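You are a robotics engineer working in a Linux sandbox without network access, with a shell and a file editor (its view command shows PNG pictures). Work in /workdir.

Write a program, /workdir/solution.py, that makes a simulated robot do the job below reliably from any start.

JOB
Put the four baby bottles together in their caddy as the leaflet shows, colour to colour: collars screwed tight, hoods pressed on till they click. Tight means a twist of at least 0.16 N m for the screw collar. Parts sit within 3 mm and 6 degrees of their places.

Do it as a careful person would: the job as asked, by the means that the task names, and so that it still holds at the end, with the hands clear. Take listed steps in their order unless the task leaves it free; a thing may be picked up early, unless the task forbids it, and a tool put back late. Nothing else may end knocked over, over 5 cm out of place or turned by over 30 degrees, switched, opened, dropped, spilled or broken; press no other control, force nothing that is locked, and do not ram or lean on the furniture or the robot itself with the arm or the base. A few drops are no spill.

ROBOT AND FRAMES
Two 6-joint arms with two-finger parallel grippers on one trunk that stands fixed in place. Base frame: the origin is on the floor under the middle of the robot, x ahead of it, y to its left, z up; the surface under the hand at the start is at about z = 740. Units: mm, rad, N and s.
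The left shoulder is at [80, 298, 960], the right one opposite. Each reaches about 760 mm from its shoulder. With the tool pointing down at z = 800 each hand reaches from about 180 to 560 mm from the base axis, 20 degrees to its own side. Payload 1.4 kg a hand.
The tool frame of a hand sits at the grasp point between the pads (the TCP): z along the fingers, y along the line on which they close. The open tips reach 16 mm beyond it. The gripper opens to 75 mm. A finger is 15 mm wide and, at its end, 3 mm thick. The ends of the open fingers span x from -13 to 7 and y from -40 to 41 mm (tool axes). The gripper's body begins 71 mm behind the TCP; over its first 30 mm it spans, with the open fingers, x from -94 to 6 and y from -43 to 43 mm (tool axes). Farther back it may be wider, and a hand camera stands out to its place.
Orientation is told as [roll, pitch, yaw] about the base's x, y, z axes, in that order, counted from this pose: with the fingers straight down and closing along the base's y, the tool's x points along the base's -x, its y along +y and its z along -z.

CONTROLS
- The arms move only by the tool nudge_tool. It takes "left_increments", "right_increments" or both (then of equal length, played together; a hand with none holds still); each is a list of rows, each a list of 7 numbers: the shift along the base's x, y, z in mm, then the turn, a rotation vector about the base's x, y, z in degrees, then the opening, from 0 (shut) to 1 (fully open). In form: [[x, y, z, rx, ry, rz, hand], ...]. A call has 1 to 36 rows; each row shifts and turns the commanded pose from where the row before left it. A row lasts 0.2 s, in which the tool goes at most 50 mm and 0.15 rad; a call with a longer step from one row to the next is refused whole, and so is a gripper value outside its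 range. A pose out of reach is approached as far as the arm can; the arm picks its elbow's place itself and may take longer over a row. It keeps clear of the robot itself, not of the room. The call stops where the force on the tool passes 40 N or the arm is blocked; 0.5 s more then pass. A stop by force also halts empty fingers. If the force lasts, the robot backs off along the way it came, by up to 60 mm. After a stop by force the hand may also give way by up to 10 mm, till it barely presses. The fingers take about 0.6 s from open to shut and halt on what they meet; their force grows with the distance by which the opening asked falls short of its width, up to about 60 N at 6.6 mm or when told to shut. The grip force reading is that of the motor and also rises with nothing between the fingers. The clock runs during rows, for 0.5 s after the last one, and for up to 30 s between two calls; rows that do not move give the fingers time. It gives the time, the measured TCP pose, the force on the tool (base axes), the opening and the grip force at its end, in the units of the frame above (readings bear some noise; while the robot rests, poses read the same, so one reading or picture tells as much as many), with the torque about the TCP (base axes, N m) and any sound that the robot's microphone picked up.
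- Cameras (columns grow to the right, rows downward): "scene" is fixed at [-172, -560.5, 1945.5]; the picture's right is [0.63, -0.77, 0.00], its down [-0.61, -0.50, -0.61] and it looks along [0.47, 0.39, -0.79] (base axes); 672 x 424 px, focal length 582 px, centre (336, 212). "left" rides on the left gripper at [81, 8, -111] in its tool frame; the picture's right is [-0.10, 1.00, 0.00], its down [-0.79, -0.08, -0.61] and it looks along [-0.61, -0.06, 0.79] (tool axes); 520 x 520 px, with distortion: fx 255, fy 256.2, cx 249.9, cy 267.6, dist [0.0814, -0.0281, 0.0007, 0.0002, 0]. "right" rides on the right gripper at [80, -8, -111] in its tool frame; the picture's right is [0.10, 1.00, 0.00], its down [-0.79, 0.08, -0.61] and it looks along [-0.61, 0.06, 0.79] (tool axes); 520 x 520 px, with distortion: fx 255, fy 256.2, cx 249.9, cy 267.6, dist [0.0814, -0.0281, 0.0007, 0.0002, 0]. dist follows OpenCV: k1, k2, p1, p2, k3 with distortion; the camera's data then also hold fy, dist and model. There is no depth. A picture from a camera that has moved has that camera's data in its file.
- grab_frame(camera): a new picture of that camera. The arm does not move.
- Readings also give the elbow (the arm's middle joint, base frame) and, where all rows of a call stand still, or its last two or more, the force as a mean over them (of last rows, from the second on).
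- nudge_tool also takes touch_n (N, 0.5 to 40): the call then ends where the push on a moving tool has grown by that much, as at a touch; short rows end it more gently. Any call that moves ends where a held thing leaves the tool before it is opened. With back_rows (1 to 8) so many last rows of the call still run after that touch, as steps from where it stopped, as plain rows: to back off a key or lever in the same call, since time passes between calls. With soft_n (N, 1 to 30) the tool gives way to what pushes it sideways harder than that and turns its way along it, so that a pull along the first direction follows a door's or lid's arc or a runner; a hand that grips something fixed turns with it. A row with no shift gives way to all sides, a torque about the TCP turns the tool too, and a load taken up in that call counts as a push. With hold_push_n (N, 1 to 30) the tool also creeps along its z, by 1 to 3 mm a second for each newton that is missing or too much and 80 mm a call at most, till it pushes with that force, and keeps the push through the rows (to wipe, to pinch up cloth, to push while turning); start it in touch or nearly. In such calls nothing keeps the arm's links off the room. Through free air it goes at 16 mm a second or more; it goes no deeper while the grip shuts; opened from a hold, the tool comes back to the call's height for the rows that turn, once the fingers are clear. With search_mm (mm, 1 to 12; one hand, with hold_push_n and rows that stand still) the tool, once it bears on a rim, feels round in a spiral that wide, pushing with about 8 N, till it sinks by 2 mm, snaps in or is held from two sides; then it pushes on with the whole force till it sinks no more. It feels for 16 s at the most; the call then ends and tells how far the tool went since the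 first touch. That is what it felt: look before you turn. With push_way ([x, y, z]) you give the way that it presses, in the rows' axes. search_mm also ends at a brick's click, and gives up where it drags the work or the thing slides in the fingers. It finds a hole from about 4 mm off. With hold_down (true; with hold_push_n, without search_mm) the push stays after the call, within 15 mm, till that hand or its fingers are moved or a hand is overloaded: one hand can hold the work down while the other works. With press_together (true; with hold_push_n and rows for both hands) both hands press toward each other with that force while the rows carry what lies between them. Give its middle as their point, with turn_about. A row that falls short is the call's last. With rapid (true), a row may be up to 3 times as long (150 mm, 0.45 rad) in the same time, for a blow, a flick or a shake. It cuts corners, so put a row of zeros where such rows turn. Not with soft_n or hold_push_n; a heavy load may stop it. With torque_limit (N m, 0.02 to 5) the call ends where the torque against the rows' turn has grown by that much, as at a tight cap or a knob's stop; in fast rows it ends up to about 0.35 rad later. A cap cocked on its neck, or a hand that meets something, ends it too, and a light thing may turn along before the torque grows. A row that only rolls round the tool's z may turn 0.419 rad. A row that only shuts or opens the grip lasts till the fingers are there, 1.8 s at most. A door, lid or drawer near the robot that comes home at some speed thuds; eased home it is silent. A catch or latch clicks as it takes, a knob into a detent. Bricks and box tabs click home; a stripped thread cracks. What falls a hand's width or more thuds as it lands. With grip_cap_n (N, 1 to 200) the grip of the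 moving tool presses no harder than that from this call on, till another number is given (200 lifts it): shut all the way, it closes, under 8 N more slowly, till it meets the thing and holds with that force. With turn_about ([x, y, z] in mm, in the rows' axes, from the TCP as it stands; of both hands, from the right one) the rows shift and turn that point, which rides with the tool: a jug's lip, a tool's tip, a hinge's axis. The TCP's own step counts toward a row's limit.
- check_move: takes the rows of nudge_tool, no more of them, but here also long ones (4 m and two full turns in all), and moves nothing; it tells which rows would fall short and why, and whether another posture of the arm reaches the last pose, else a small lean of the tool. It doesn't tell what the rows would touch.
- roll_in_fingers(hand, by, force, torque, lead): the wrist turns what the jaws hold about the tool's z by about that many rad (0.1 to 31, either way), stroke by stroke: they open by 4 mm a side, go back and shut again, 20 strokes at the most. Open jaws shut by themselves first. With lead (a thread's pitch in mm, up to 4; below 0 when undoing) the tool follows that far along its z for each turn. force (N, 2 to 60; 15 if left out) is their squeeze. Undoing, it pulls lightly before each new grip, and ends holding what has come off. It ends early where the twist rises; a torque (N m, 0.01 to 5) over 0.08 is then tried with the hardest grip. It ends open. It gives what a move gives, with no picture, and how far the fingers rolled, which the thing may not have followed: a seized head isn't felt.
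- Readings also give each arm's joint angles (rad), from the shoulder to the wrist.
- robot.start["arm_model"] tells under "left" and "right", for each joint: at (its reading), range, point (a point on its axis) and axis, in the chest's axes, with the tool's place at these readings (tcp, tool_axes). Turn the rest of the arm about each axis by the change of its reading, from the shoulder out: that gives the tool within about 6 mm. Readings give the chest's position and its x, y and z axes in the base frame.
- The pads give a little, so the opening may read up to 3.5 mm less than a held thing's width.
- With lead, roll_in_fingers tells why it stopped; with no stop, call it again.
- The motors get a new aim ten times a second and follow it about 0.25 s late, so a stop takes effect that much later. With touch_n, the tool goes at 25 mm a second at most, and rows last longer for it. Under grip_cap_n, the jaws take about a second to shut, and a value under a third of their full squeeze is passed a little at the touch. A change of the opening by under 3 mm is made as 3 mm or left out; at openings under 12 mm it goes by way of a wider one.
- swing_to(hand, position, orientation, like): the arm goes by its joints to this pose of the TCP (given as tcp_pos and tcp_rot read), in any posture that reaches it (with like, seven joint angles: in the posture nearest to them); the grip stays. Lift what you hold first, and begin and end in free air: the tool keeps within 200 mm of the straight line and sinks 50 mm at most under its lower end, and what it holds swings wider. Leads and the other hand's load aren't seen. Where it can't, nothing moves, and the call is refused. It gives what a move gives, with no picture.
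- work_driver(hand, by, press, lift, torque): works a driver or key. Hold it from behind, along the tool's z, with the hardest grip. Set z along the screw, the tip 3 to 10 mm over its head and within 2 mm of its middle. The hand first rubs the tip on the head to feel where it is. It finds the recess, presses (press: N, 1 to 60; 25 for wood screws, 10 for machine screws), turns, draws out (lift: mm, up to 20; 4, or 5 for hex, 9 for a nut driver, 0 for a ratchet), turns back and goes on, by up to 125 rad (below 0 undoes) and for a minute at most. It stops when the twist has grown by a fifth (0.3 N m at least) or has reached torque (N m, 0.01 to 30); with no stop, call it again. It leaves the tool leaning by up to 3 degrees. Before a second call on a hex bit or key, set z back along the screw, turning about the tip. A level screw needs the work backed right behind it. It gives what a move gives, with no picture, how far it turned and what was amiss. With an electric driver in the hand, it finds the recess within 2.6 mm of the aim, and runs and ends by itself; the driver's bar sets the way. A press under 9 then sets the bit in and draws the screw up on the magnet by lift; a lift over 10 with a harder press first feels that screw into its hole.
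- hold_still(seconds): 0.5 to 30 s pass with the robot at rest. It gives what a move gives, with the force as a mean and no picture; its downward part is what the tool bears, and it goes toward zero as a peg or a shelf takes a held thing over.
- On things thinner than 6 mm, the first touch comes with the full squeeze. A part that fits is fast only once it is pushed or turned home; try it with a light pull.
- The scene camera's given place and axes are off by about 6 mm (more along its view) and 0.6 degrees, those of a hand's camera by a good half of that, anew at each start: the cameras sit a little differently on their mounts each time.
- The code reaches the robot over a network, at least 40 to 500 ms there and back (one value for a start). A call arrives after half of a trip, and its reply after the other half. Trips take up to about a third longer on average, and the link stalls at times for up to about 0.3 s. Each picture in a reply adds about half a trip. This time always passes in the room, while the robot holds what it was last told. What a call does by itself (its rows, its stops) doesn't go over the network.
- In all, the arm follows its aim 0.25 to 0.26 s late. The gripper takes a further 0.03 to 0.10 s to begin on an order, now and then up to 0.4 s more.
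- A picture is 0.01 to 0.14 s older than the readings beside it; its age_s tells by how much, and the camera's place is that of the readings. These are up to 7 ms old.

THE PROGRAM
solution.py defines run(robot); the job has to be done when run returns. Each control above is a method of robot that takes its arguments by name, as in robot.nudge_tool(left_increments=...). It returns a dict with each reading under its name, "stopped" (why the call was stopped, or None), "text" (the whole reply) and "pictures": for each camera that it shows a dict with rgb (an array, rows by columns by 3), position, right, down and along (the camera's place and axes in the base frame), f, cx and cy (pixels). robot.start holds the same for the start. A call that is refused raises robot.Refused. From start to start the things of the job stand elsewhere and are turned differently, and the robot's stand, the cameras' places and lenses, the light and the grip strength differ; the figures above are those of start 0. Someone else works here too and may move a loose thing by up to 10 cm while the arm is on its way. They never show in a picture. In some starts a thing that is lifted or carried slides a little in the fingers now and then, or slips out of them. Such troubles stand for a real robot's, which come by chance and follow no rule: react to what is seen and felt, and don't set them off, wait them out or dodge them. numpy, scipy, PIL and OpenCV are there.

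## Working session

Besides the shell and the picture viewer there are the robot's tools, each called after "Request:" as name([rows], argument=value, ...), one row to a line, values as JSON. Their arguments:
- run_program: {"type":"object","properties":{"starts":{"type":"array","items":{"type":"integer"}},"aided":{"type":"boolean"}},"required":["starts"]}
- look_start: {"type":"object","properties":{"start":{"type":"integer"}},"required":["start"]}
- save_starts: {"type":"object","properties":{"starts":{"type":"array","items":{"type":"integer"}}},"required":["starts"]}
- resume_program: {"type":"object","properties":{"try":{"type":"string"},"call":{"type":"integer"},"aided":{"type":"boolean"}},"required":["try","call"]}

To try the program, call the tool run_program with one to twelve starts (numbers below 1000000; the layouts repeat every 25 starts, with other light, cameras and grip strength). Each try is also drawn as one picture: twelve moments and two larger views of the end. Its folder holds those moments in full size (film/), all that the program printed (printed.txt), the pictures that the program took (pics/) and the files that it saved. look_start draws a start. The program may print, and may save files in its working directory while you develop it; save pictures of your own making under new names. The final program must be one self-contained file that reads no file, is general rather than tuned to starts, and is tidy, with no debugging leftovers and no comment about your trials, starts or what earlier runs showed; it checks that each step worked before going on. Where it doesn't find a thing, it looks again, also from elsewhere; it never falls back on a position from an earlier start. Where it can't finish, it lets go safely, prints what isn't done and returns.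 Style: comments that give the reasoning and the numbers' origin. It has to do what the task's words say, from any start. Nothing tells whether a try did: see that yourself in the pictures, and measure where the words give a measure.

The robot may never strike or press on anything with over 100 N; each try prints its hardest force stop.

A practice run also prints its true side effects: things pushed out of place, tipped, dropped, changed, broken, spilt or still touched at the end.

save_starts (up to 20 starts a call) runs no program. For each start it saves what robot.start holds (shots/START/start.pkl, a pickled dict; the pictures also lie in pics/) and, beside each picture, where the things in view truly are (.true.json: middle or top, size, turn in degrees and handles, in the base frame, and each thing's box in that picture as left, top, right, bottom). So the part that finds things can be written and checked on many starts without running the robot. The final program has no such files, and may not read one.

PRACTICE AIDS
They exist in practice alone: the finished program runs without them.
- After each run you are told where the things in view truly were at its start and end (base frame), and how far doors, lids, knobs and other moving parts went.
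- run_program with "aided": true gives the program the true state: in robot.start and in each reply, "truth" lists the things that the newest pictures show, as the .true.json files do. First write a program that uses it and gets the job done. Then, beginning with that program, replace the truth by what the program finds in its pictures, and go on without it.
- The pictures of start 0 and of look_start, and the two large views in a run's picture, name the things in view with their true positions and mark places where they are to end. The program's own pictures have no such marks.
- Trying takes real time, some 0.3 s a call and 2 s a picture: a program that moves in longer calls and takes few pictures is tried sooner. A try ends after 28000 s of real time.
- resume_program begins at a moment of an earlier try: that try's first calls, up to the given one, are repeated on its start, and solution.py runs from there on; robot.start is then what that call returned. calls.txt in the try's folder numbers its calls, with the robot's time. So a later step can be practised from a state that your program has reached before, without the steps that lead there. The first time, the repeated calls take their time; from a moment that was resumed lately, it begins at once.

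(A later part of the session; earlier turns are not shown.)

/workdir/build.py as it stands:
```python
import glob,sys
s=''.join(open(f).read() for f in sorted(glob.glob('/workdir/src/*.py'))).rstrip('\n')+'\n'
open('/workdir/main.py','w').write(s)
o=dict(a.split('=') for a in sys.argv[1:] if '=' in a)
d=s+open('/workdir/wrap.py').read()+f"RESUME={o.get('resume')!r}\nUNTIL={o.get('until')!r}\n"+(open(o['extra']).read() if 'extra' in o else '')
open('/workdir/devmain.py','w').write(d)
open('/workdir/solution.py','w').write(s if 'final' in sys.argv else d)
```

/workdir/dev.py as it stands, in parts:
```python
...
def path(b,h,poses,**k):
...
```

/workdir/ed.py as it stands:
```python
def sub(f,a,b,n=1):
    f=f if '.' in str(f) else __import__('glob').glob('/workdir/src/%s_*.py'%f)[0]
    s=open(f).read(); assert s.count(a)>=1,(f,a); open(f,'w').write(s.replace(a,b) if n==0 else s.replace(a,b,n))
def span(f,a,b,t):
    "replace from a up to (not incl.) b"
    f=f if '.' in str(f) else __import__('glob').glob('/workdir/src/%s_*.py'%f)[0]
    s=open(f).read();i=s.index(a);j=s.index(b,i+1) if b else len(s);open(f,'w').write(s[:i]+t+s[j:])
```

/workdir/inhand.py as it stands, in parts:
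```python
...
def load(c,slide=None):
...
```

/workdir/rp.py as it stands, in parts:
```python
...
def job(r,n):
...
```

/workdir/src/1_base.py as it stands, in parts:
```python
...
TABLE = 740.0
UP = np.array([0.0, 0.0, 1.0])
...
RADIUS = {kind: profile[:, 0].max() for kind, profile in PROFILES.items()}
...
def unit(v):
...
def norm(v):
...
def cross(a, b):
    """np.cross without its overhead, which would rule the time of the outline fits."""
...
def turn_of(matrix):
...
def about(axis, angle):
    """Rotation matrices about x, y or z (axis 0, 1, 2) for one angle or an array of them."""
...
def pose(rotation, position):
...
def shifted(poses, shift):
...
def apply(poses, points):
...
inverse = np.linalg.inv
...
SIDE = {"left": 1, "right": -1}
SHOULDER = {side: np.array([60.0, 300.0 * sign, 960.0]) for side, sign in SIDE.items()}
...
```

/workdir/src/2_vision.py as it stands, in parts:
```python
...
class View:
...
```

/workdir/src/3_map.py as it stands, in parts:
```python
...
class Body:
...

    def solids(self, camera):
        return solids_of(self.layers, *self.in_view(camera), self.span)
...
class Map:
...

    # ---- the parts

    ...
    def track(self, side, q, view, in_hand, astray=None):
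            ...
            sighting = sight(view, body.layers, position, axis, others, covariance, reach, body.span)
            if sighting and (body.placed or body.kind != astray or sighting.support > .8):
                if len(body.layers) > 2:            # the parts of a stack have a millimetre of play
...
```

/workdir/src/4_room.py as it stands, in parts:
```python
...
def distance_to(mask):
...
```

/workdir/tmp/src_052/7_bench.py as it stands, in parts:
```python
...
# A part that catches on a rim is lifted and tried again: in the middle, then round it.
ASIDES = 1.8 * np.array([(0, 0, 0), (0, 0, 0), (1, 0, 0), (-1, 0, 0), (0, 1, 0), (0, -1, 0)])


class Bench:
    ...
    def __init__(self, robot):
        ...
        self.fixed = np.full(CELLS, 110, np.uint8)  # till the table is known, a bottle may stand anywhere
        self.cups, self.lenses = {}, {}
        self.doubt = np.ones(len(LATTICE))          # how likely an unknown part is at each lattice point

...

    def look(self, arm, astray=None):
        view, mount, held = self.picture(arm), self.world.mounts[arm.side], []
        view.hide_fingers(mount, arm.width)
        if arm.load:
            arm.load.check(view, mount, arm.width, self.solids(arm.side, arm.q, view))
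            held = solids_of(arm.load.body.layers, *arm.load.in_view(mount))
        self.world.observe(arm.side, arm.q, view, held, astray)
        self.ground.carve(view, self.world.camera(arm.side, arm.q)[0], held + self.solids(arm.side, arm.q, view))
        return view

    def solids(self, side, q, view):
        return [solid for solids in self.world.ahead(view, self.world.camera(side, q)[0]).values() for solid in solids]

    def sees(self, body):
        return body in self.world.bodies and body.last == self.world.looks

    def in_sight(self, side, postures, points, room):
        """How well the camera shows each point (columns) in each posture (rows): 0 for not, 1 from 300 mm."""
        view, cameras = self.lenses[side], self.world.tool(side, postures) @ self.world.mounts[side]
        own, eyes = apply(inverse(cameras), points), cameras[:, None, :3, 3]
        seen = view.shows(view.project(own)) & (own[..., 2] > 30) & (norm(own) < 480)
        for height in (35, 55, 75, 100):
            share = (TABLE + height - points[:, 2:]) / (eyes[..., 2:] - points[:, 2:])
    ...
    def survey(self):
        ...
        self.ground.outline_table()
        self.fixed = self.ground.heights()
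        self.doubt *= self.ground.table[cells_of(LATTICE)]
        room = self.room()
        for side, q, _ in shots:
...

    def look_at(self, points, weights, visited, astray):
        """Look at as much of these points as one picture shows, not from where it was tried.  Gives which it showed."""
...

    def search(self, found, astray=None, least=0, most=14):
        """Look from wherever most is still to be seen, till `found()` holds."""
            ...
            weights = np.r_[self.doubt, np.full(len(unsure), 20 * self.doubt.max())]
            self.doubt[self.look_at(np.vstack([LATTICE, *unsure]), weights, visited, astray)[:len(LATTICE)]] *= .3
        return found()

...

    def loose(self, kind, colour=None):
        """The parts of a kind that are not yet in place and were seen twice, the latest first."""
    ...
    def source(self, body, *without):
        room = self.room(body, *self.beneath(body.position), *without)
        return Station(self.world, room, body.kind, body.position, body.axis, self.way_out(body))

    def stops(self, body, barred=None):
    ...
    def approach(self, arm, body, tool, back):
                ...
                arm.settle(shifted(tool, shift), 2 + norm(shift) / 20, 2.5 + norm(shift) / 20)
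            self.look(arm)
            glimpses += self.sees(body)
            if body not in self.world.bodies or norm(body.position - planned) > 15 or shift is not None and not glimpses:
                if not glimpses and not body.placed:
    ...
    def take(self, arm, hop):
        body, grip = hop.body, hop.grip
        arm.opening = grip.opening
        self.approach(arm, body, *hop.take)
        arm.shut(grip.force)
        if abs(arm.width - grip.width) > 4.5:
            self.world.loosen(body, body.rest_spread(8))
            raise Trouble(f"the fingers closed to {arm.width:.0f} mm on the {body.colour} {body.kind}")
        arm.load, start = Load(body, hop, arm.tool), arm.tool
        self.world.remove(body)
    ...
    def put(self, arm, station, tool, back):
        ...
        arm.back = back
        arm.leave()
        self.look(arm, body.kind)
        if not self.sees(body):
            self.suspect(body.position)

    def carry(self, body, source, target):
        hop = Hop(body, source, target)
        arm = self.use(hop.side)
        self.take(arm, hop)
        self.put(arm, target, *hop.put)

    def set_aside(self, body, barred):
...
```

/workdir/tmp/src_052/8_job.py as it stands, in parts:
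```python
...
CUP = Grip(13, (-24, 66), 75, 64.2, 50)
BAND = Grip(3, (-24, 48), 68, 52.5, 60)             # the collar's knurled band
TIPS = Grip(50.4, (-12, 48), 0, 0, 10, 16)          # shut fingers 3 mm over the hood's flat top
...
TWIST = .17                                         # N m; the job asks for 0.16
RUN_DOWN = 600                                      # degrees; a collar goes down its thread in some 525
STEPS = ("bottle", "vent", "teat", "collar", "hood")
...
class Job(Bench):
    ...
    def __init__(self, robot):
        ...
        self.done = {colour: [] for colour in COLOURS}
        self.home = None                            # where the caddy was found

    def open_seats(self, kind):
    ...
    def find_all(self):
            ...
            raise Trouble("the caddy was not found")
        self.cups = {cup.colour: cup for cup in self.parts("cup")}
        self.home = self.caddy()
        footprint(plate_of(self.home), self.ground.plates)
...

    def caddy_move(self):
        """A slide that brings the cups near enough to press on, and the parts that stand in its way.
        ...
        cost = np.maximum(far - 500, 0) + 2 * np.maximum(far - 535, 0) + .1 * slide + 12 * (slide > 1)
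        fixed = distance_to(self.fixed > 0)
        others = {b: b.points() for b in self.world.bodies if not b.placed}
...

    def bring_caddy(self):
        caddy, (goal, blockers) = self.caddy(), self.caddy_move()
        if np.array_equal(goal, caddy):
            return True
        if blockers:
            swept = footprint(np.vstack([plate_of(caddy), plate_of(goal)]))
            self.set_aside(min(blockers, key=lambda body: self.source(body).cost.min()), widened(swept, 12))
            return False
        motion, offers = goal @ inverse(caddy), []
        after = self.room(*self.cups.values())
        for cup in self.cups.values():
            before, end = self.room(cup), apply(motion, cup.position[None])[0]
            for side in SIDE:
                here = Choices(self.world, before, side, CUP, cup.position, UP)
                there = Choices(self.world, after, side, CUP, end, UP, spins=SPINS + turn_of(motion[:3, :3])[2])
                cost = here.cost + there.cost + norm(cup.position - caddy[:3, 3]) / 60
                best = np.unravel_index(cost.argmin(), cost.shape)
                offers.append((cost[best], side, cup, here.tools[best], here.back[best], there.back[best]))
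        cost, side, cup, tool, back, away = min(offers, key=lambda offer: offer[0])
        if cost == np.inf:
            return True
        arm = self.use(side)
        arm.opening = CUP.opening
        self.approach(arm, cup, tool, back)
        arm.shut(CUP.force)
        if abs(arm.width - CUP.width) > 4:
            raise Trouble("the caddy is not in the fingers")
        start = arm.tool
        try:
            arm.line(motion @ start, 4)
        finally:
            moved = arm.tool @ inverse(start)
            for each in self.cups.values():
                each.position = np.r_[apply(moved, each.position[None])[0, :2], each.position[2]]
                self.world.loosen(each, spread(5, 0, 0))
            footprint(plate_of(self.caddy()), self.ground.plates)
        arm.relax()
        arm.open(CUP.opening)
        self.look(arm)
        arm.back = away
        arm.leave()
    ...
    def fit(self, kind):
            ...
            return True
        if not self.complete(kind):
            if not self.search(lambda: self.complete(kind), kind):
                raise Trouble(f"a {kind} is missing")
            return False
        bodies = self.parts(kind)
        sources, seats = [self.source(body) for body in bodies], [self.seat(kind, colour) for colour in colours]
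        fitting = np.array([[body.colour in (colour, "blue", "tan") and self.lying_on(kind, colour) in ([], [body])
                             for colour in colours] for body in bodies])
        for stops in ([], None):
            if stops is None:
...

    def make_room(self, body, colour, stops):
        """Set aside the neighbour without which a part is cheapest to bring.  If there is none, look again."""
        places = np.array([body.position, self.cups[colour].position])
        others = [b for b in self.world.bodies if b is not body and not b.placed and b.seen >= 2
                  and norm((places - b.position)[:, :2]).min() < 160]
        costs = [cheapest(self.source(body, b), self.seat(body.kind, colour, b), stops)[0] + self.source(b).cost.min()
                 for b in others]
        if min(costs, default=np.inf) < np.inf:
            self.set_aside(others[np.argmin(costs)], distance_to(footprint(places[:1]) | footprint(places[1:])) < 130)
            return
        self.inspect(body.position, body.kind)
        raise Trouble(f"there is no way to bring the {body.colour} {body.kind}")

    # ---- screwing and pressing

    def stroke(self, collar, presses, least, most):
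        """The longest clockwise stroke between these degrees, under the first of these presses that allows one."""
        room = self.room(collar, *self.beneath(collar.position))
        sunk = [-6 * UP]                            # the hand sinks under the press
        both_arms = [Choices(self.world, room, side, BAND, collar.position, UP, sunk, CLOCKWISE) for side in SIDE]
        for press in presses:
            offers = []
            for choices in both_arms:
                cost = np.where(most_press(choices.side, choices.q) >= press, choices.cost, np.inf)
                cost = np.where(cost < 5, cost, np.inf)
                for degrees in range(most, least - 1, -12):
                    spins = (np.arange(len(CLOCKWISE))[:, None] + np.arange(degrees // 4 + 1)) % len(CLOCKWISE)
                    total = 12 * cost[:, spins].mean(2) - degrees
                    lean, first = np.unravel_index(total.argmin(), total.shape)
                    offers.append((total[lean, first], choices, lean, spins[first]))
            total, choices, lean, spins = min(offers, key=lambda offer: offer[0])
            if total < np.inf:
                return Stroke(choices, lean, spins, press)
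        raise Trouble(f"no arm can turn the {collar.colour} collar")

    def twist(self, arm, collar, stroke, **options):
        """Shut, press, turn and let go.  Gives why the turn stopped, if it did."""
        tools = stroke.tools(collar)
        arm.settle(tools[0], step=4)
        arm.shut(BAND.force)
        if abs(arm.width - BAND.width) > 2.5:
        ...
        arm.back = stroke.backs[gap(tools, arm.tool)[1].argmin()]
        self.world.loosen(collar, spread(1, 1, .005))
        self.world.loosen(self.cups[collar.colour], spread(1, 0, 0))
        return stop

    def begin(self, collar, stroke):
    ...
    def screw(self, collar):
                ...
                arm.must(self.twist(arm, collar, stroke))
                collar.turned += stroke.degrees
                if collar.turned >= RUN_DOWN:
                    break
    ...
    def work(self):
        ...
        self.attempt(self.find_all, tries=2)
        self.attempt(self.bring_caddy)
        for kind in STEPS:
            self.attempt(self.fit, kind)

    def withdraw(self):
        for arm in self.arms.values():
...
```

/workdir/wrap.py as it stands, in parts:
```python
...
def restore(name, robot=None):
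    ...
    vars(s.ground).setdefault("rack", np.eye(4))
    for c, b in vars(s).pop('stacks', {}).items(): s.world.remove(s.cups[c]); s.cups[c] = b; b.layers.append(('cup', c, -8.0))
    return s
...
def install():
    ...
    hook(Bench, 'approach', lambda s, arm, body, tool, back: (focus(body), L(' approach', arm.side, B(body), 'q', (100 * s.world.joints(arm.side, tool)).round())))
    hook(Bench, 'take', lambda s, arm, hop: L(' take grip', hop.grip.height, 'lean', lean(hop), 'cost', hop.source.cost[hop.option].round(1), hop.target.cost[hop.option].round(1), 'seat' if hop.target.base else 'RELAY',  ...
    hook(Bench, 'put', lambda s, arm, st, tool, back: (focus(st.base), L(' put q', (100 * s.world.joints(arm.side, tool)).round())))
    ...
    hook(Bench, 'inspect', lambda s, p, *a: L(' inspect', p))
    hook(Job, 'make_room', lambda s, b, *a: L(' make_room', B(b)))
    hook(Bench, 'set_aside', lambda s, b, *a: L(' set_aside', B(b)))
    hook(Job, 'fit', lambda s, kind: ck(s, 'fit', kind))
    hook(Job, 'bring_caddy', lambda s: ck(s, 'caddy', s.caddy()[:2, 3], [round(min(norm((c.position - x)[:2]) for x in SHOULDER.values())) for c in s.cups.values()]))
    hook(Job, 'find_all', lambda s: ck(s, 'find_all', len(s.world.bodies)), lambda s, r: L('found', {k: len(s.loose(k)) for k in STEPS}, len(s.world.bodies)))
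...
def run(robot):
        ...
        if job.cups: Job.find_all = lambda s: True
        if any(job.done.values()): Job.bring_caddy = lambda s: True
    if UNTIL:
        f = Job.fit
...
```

View /workdir/tmp/a.png

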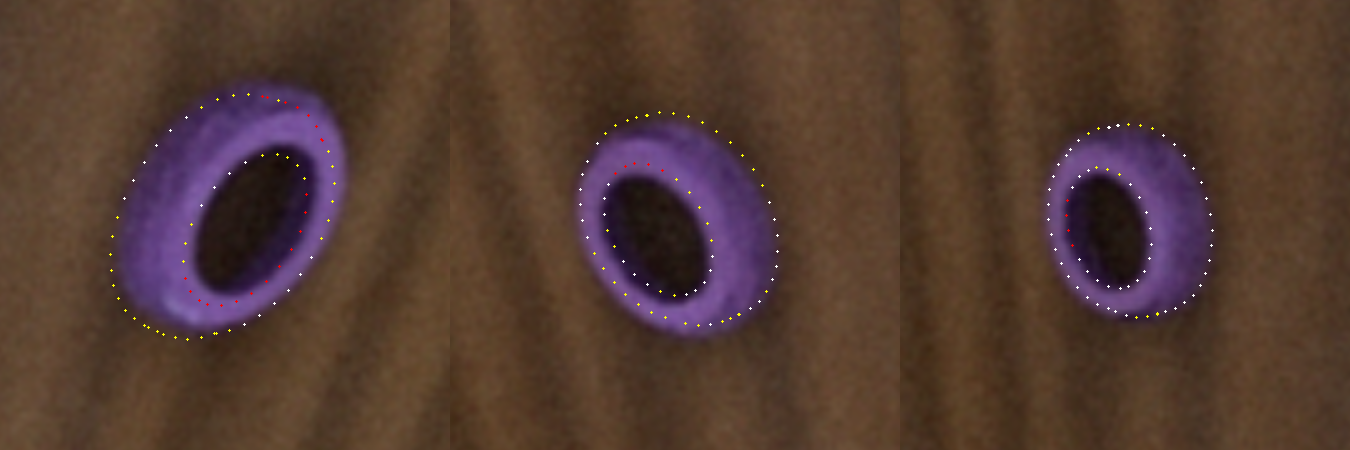

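```bash
cd /workdir; cat > tmp/e2.py <<'E'
import sys;sys.path.insert(0,'/workdir')
from ed import *
sub(3,"if sighting and (body.placed or body.kind != astray or sighting.support > .8):","if sighting and (body.placed or body.kind != astray or body.seen > 4 or sighting.support > .8):")
sub(7,'''ASIDES = 1.8 * np.array([(0, 0, 0), (0, 0, 0), (1, 0, 0), (-1, 0, 0), (0, 1, 0), (0, -1, 0)])
''','''ASIDES = np.array([(0, 0, 0), (0, 0, 0), (2, 0, 0), (-2, 0, 0), (0, 2, 0), (0, -2, 0), *(2.6 * CORNERS)])
# Where someone may have put the caddy, seen from where it was: up to 10 cm away, and turned.
CADDY_MOVES = np.array([pose(about(2, angle), np.array([x, y, 0])) for angle in np.radians(np.arange(-45, 46, 3))
                        for x in range(-114, 115, 6) for y in range(-114, 115, 6) if np.hypot(x, y) < 120])
''')
sub(7,"        self.cups, self.lenses = {}, {}\n","        self.cups, self.lenses = self.world.cups, {}\n        self.home = None                            # where the caddy stood before the robot moved it\n        self.caddy_ready = False                    # whether it stands near enough to work on\n")
sub(8,"        self.home = None                            # where the caddy was found\n","")
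span(7,"    def look(self, arm","    def solids(self",'''    def look(self, arm, astray=None):
        view, mount, held = self.picture(arm), self.world.mounts[arm.side], []
        view.hide_fingers(mount, arm.width)
        view.in_rack = inverse(self.ground.rack) @ self.world.camera(arm.side, arm.q)[0]
        if arm.load:
            arm.load.check(view, mount, arm.width, self.solids(arm.side, arm.q, view))
            held = solids_of(arm.load.body.layers, *arm.load.in_view(mount))
        was_lost = self.caddy_lost
        self.world.observe(arm.side, arm.q, view, held, astray)
        self.ground.carve(view, self.camera(arm), held + self.solids(arm.side, arm.q, view))
        if self.caddy_lost and not was_lost:
            raise Trouble("the caddy is not where it was")
        return view

    @property
    def caddy_lost(self):
        return self.world.caddy_missed >= 2

    def camera(self, arm):
        return self.world.camera(arm.side, arm.q)[0]

''')
sub(7,"        view.in_rack = inverse(self.ground.rack) @ self.world.camera(arm.side, arm.q)[0]","        view.in_rack = inverse(self.ground.rack) @ self.camera(arm)")
span(7,"    def look_at(self","    def search(self",'''    def look_at(self, points, weights, visited, astray=None):
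        """Look at as much of these points as one picture shows, not from where it was tried.

        Gives the arm, its picture and which points that shows.
        """
        room, offers = self.room(), []
        for arm in [arm for arm in self.arms.values() if arm.load] or self.arms.values():
            postures = lookout(arm.side, *LOOKOUTS)
            postures = postures[(margins(postures) > (.1, .1, .3, .1, .1, .1)).all(1)]
            postures = postures[room.clearance(arm.side, postures, OPEN) >= 25]
            seen = self.in_sight(arm.side, postures, points, room)
            gain = seen @ weights / (3 + abs(postures - arm.q).max(1) + arm.parked)
            for q in [arm.q] + [q for side, q in visited if side == arm.side]:
                gain *= np.minimum(abs(postures - q).max(1) / .6, 1) ** 2
            offers.append((gain.max(), arm.side, postures[gain.argmax()], seen[gain.argmax()] > 0))
        _, side, posture, seen = max(offers, key=lambda offer: offer[0])
        arm = self.use(side)
        visited += [(side, arm.q), (side, posture)]
        if not arm.load:
            arm.opening = OPEN
        arm.travel(posture, room)
        return arm, self.look(arm, astray), seen

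''')
sub(7,"            self.doubt[self.look_at(np.vstack([LATTICE, *unsure]), weights, visited, astray)[:len(LATTICE)]] *= .3\n",
"            _, _, seen = self.look_at(np.vstack([LATTICE, *unsure]), weights, visited, astray)\n            self.doubt[seen[:len(LATTICE)]] *= .3\n")
sub(7,"    def loose(self",'''    def find_caddy(self):
        """Find the caddy after a move: the place where its colours fit best is tried, till each cup was seen."""
        cups, visited, since = list(self.cups.values()), [], self.world.looks
        places = self.caddy() @ CADDY_MOVES
        stacks = cups + [b for b in self.world.bodies if not b.placed and self.beneath(b.position) and b.position[2] > TABLE + 4]
        for _ in range(8):
            points = apply(self.caddy(), np.array([(x, y, 60) for x in range(-200, 201, 50) for y in (-60, 0, 60)], float))
            arm, view, _ = self.look_at(points, np.ones(len(points)), visited)
            if sum(map(self.sees, cups)) < 2:
                motions, fit = places @ inverse(self.caddy()), 0
                for cup in cups:
                    layers = [layer for layer in cup.layers if layer[1] == cup.colour]
                    points = np.vstack(list(rings_of(layers, cup.position, cup.axis, 5))[:len(layers)]).reshape(-1, 3)
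                    pixels = view.project(apply(inverse(self.camera(arm)) @ motions, points))
                    shown = view.shows(pixels)
                    x, y = np.rint(pixels * shown[..., None]).astype(int).T
                    fit += np.where(shown, view.soft[cup.colour][y, x].T, .3).mean(1)    # out of sight: neither for nor against
                self.world.move(stacks, motions[fit.argmax()], spread(6, 0, 0, .05))
                for body in [b for b in self.world.bodies if b not in stacks and self.beneath(b.position)]:
                    self.world.remove(body)         # it was a moved cup, taken for something else
                self.look(arm)
                since = self.world.looks - 1
            if all(cup.last > since for cup in cups):
                footprint(plate_of(self.caddy()), self.ground.plates)
                self.caddy_ready = False
                return
        raise Trouble("the caddy was not found again")

    def loose(self''')
sub(7,'''        return Station(self.world, room, body.kind, body.position, body.axis, self.way_out(body))
''','''        place = self.world, room, body.kind, body.position, body.axis, self.way_out(body)
        station = Station(*place)
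        if body.kind == "vent" and not body.upright and station.cost.min() > 3:
            return min([station] + [Station(*place, skew=skew) for skew in SKEWS], key=lambda each: each.cost.min())
        return station
''')
sub(7,'''            self.look(arm)
            glimpses += self.sees(body)
''','''            view = self.look(arm)
            # What is out of sight or on its thread is taken to be where it was seen last.
            glimpses += self.sees(body) or body.turned or body.exposed(view, self.camera(arm)) < .5
''')
sub(7,"        arm.opening = grip.opening\n","        arm.opening = hop.opening\n")
sub(7,"            self.world.loosen(body, body.rest_spread(8))\n","            self.world.loosen(body, body.rest_spread(8))\n            self.inspect_later = None\n") if 0 else None
sub(7,'''            arm.leave()
            if arm.load:
                self.look(arm)
''','''            arm.leave()
        if self.caddy_lost:
            before = self.caddy()
            try:
                self.find_caddy()
            finally:
                self.home = self.caddy() @ inverse(before) @ self.home
        for arm in self.arms.values():
            if arm.load:
                self.look(arm)
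''')

sub(8,'''BAND = Grip(''','''HANDLE = Grip(62, (36, 72), 75, 53.5, 50)           # a bottle in its cup, by the clear part and past all that is on it
HOOK = Grip(-7.5, (-114, -66, 66, 114), 0, 0, 10, 16, fits=False)   # the shut fingers' tip, about a level axis
BAND = Grip(''')
sub(8,'''        self.cups = {cup.colour: cup for cup in self.parts("cup")}
''','''        self.cups.update({cup.colour: cup for cup in self.parts("cup")})
        for body in [b for b in self.world.bodies if b.kind == "cup" and b not in self.cups.values()]:
            self.world.remove(body)
''')
span(8,"    def caddy_move(self","        fixed = distance_to(self.fixed > 0)",'''    def at_home(self, caddy, slack=0):
        """The job lets a thing end 5 cm and 30 degrees from its place; the slack takes up half of the margin."""
        distance, angle = gap(caddy, self.home)
        return (distance < 42.5 + 3.5 * slack) & (angle < np.radians(24.5 + 2.5 * slack))

    def caddy_move(self):
        """A slide that brings the cups near enough to press on, and the parts that stand in its way.

        A bottle spins in its cup unless it is pressed down with some 24 N, which an arm gives up to
        550 mm from its shoulder.  A slide that has to be undone at the end is the last resort.
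        """
        caddy, cups = self.caddy(), np.array([cup.position for cup in self.cups.values()])
        goals = np.array([caddy] + [pose(about(2, angle) @ self.home[:3, :3], self.home[:3, 3] + (x, y, 0))
                                    for x in range(-150, 1, 6) for y in range(-42, 43, 6)
                                    for angle in np.radians(np.arange(-24, 25, 2))])
        moved = apply(goals @ inverse(caddy), cups)
        far = np.min([norm(moved[..., :2] - shoulder[:2]) for shoulder in SHOULDER.values()], 0).max(1)
        slide = norm(moved - cups).max(1)
        cost = (np.maximum(far - 500, 0) + 2 * np.maximum(far - 535, 0) + .1 * slide + 20 * (slide > 1)
                + 60 * ~self.at_home(goals, slide < 1))
''')
span(8,"    def bring_caddy(self","    # ---- the parts",'''    def bring_caddy(self):
        """One move towards having the caddy near enough.  True once no move is worth it."""
        goal, blockers = self.caddy_move()
        if blockers:
            swept = footprint(np.vstack([plate_of(self.caddy()), plate_of(goal)]))
            self.set_aside(min(blockers, key=lambda body: self.source(body).cost.min()), widened(swept, 12))
            return False
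        return np.array_equal(goal, self.caddy()) or not self.slide_caddy(goal)

    def return_caddy(self):
        if self.at_home(self.caddy(), 1):
            return True
        if not self.slide_caddy(between(self.caddy(), self.home, 3)[1]):
            raise Trouble("the caddy cannot be put back")
        return False

    def slide_caddy(self, goal):
        """Slide the caddy by an empty cup, which turns it too, or else by a bottle near its middle.  False if neither can."""
        caddy, offers = self.caddy(), []
        after = self.room(*self.cups.values())
        for cup in self.cups.values():
            motion, before, outer = goal @ inverse(caddy), self.room(cup), norm(cup.position - caddy[:3, 3])
            end, grip, extra = apply(motion, cup.position[None])[0], CUP, outer / 60
            if cup.kind == "bottle":
                motion, grip, extra = pose(np.eye(3), end - cup.position), HANDLE, 10 + outer / 8 - norm(end - cup.position) / 10
            for side in SIDE:
                here = Choices(self.world, before, side, grip, cup.position, UP)
                there = Choices(self.world, after, side, grip, end, UP, spins=SPINS + turn_of(motion[:3, :3])[2])
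                cost = here.cost + there.cost + extra
                best = np.unravel_index(cost.argmin(), cost.shape)
                offers.append((cost[best], side, cup, grip, motion, here.tools[best], here.back[best], there.back[best]))
        cost, side, cup, grip, motion, tool, back, away = min(offers, key=lambda offer: offer[0])
        if cost == np.inf:
            return False
        arm = self.use(side)
        arm.opening = grip.opening
        self.approach(arm, cup, tool, back)
        arm.shut(grip.force)
        if abs(arm.width - grip.width) > 4:
            raise Trouble("the caddy is not in the fingers")
        start = arm.tool
        try:
            arm.line(motion @ start, 4)
        finally:
            moved = arm.tool @ inverse(start)
            level = about(2, turn_of(moved[:3, :3])[2])
            shift = (apply(moved, cup.position[None])[0] - level @ cup.position) * (1, 1, 0)
            self.world.move(list(self.cups.values()), pose(level, shift), spread(4, 0, 0, .03 if grip is CUP else .15))
        arm.relax()
        arm.open(grip.opening)
        arm.back = away
        arm.leave()
        self.find_caddy()
        return True

''')
sub(8,'''        self.fixed = self.ground.heights()
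        for colour in self.open_seats(kind):
''','''        self.fixed = self.ground.heights()
        for colour in self.open_seats(kind):
''')
sub(8,'''        if not self.complete(kind):
            if not self.search(lambda: self.complete(kind), kind):
                raise Trouble(f"a {kind} is missing")
            return False
''','''        if not self.complete(kind):
            if not self.search(lambda: self.complete(kind), kind):
                raise Trouble(f"a {kind} is missing")
            return False
        self.search(lambda: self.complete(*STEPS), most=4)      # a part that the map lacks could be run into
        if not self.caddy_ready:
            self.caddy_ready = self.bring_caddy()
            return False
''')
sub(8,"        bodies = self.parts(kind)\n","        bodies = self.parts(kind)\n        if len(bodies) < len(colours):\n            return False\n") if 0 else None
sub(8,'''        if not self.complete(kind):
            if not self.search(lambda: self.complete(kind), kind):
                raise Trouble(f"a {kind} is missing")
            return False
        self.search(lambda: self.complete(*STEPS), most=4)      # a part that the map lacks could be run into
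''','''        if self.complete(kind):                     # a later part that the map lacks could be run into
            self.search(lambda: self.complete(*STEPS), most=4)
        if not self.complete(kind):
            if not self.search(lambda: self.complete(kind), kind):
                raise Trouble(f"a {kind} is missing")
            return False
''')
span(8,"    def make_room(self","    # ---- screwing",'''    def make_room(self, body, colour, stops):
        """No grip brings a part: set aside a neighbour that is in the way, draw the part nearer, or look again."""
        def cost(*without):
            return cheapest(self.source(body, *without), self.seat(body.kind, colour, *without), stops)[0]

        places = np.array([body.position, self.cups[colour].position])
        others = {b: norm((places - b.position)[:, :2]).min() for b in self.world.bodies
                  if b is not body and not b.placed and b.seen >= 2}
        others = {b: distance / 50 + self.source(b).cost.min() for b, distance in others.items() if distance < 160}
        if cost(*(b for b in others if others[b] < np.inf)) < np.inf:
            self.set_aside(min(others, key=lambda b: others[b] + min(cost(b), 30)),
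                           distance_to(footprint(places[:1]) | footprint(places[1:])) < 130)
        elif not (body.kind == "collar" and body.upright and self.drag(body)):
            self.inspect(body.position, body.kind)
            raise Trouble(f"there is no way to bring the {body.colour} {body.kind}")

    def drag(self, collar):
        """Draw a collar nearer with a fingertip in its hole.  False if there is no way.

        To reach farther than a grip can, the hand has to lie so flat that its camera must be at the side.
        """
        room, offers = self.room(collar), []
        for side, shoulder in SHOULDER.items():
            inward = unit((shoulder - collar.position) * (1, 1, 0))
            for way in about(2, np.radians(np.arange(-45, 46, 15))) @ inward:
                for shift in np.outer((50, 75, 100), way):
                    if room.distance(collar.position + np.linspace(0, 1, 9)[:, None] * shift).min() < RADIUS["collar"]:
                        continue
                    # 8 mm over the table the tip is 9 mm deep in the hole.
                    choices = Choices(self.world, room, side, HOOK, collar.position + 8 * UP, cross(way, UP),
                                      [shift / 2, shift], np.radians(np.arange(0, 360, 3)))
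                    best = np.unravel_index(choices.cost.argmin(), choices.cost.shape)
                    after = Station(self.world, room, "collar", collar.position + shift, UP, [20 * UP]).cost.min()
                    offers.append((choices.cost[best] + min(after, 10), side, shift, choices.tools[best], choices.back[best]))
        cost, *way = min(offers, key=lambda offer: offer[0], default=[np.inf])
        if cost == np.inf:
            return False
        side, shift, tool, back = way
        arm = self.use(side)
        arm.opening = 0.0
        arm.line(shifted(self.approach(arm, collar, tool, back), shift + 8 * unit(shift)), 4)
        collar.position = collar.position + shift
        self.world.loosen(collar, collar.rest_spread(8))
        arm.back = STANDOFF * UP
        arm.leave()
        self.look(arm)
        return True

''')
sub(8,'''        self.world.loosen(collar, spread(1, 1, .005))
        self.world.loosen(self.cups[collar.colour], spread(1, 0, 0))
        return stop
''','''        bottle = self.cups[collar.colour]
        collar.turned += stroke.degrees * (not stop)
        height = (collar.position - bottle.position) @ bottle.axis - PITCH * stroke.degrees / 360
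        self.world.loosen(bottle, spread(1, 0, 0))
        self.world.attach(collar, bottle, max(height, TIGHT), spread(.5, 1.2, .01))
        return stop
''')
sub(8,"                collar.turned += stroke.degrees\n","")
sub(8,"RUN_DOWN = 600 ","PITCH = 3.8                                         # mm; the collar sinks by 5.5 mm on its way\nRUN_DOWN = 600 ")
sub(8,'''        self.attempt(self.bring_caddy)
        for kind in STEPS:
            self.attempt(self.fit, kind)
''','''        for kind in STEPS:
            self.attempt(self.fit, kind)
        self.attempt(self.return_caddy, tries=4)
''')
sub('wrap.py',"    for c, b in vars(s).pop('stacks', {}).items()","    s.world.cups = s.cups; vars(s.world).setdefault('caddy_missed', 0); vars(s).setdefault('caddy_ready', False)\n    for c, b in vars(s).pop('stacks', {}).items()")
sub('wrap.py',"        if any(job.done.values()): Job.bring_caddy = lambda s: True\n","")
sub('wrap.py',"lambda s: ck(s, 'caddy', ","lambda s: L('== caddy', ")
sub('wrap.py',"    hook(Job, 'make_room'","""    hook(Bench, 'find_caddy', lambda s: (focus(*list(s.cups.values())[::3]), L(' find_caddy')), lambda s, r: L(' caddy', s.caddy()[:2, 3], np.degrees(turn_of(s.caddy()[:3, :3])[2]).round(), 'home', np.array(gap(s.caddy(), s.home)) * (1, 57.3)))
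    hook(Job, 'slide_caddy', lambda s, g: L(' slide_caddy', g[:2, 3], np.degrees(turn_of(g[:3, :3])[2]).round()))
    hook(Job, 'return_caddy', lambda s: ck(s, 'return_caddy'))
    hook(Job, 'drag', lambda s, b: L(' drag', B(b)))
    hook(Job, 'make_room'""")
sub('wrap.py',"'lean', lean(hop),","'lean', lean(hop), 'open', round(hop.opening),")
E
./py tmp/e2.py; python3 build.py; cat > tmp/t1.py <<'E'
from rp import *
for r,n in (('052_start16',289),('052_start18',279),('052_start19',268)):
    j=job(r,n);b=[b for b in j.parts('vent') if b.position[0]>600][0];t=time.time();s=j.source(b);o=s.cost.argmin();c,l=s.options[o]
    print(r,s.cost.min(),c.opening,c.grip.height,np.degrees(c.grip.leans[l]),time.time()-t)
class Stop(Exception):pass
def ap(s,arm,b,tool,back):print('approach',arm.side,B(b),tool[:3,3],'z',tool[:3,2],'x',tool[:3,0],s.world.joints(arm.side,tool),back,s.room(b).clearance(arm.side,s.world.joints(arm.side,tool)[None],0));raise Stop
Bench.approach=ap;Bench.use=lambda s,side:s.arms[side]
j=job('052_start15',912);t=time.time()
try:j.drag(j.loose('collar')[0])
except Stop:print(time.time()-t)
for s in (10,14,17):
    j=job(f'052_start{s}',46);t=time.time();g,bl=j.caddy_move();print(s,g[:2,3],np.array(gap(g,j.home))*(1,57.3),[B(b) for b in bl],time.time()-t)
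j=job('052_start10',809);g=shifted(j.caddy(),np.array([-40,0,0]))
try:print(j.slide_caddy(g))
except Stop:pass
E
./py tmp/t1.py
```

```text
052_start16 4.4318958931699495 25.49065850398866 -46 96.00000000000001 0.3679492473602295
052_start18 4.521523451937293 32.47197551196598 -46 -42.0 0.24421977996826172
052_start19 2.7220826622443153 22.0 -46 96.00000000000001 0.09489679336547852
approach right purple collar [ 759.8  -405.81  739.89] t0 s41 [ 748.4  -400.83  757.96] z [ 0.71 -0.31 -0.63] x [ 0.4   0.92 -0.  ] [-0.15  1.37  0.85  0.04  1.76  1.83] [-31.17  13.62  49.43] [30.]
0.9708809852600098
10 [482.47 -17.82] [132.54   0.  ] ['tan teat [453.2  -28.29 740.13] t0 s11', 'pink collar [ 459.24 -146.08  739.79] t0 s9', 'purple hood [490.49 128.9  739.78] t0 s9'] 1.5615882873535156
14 [541.78  -3.07] [42.43  4.  ] [] 2.1185245513916016
17 [478.74  20.08] [30.  0.] [] 0.11223864555358887
approach right pink bottle [562.61  11.92 747.9 ] t0 s94 [556.72  11.15 826.18] z [ 0.74  0.1  -0.67] x [-0.66 -0.09 -0.74] [0.65 0.87 1.37 0.15 1.98 0.38] [-31.91  -4.2   50.64] [0.]
```

```bash
cd /workdir && ls && wc -l src/*.py && ls runs 2>/dev/null | tail -5
```

```text
__pycache__
build.py
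carries.py
crop.py
dev.py
devmain.py
e1.py
ed.py
inhand.py
kin.py
last.sh
lg
main.py
mont.py
pics
prof.pkl
py
rp.py
runs
shots
slides.py
solution.py
src
start0
tmp
vis.py
wrap.py
   197 src/1_base.py
   366 src/2_vision.py
   462 src/3_map.py
   183 src/4_room.py
   217 src/5_arm.py
   183 src/6_plan.py
   370 src/7_bench.py
   426 src/8_job.py
  2404 total
052_start18
052_start19
052_start20
052_start8
052_start9
```

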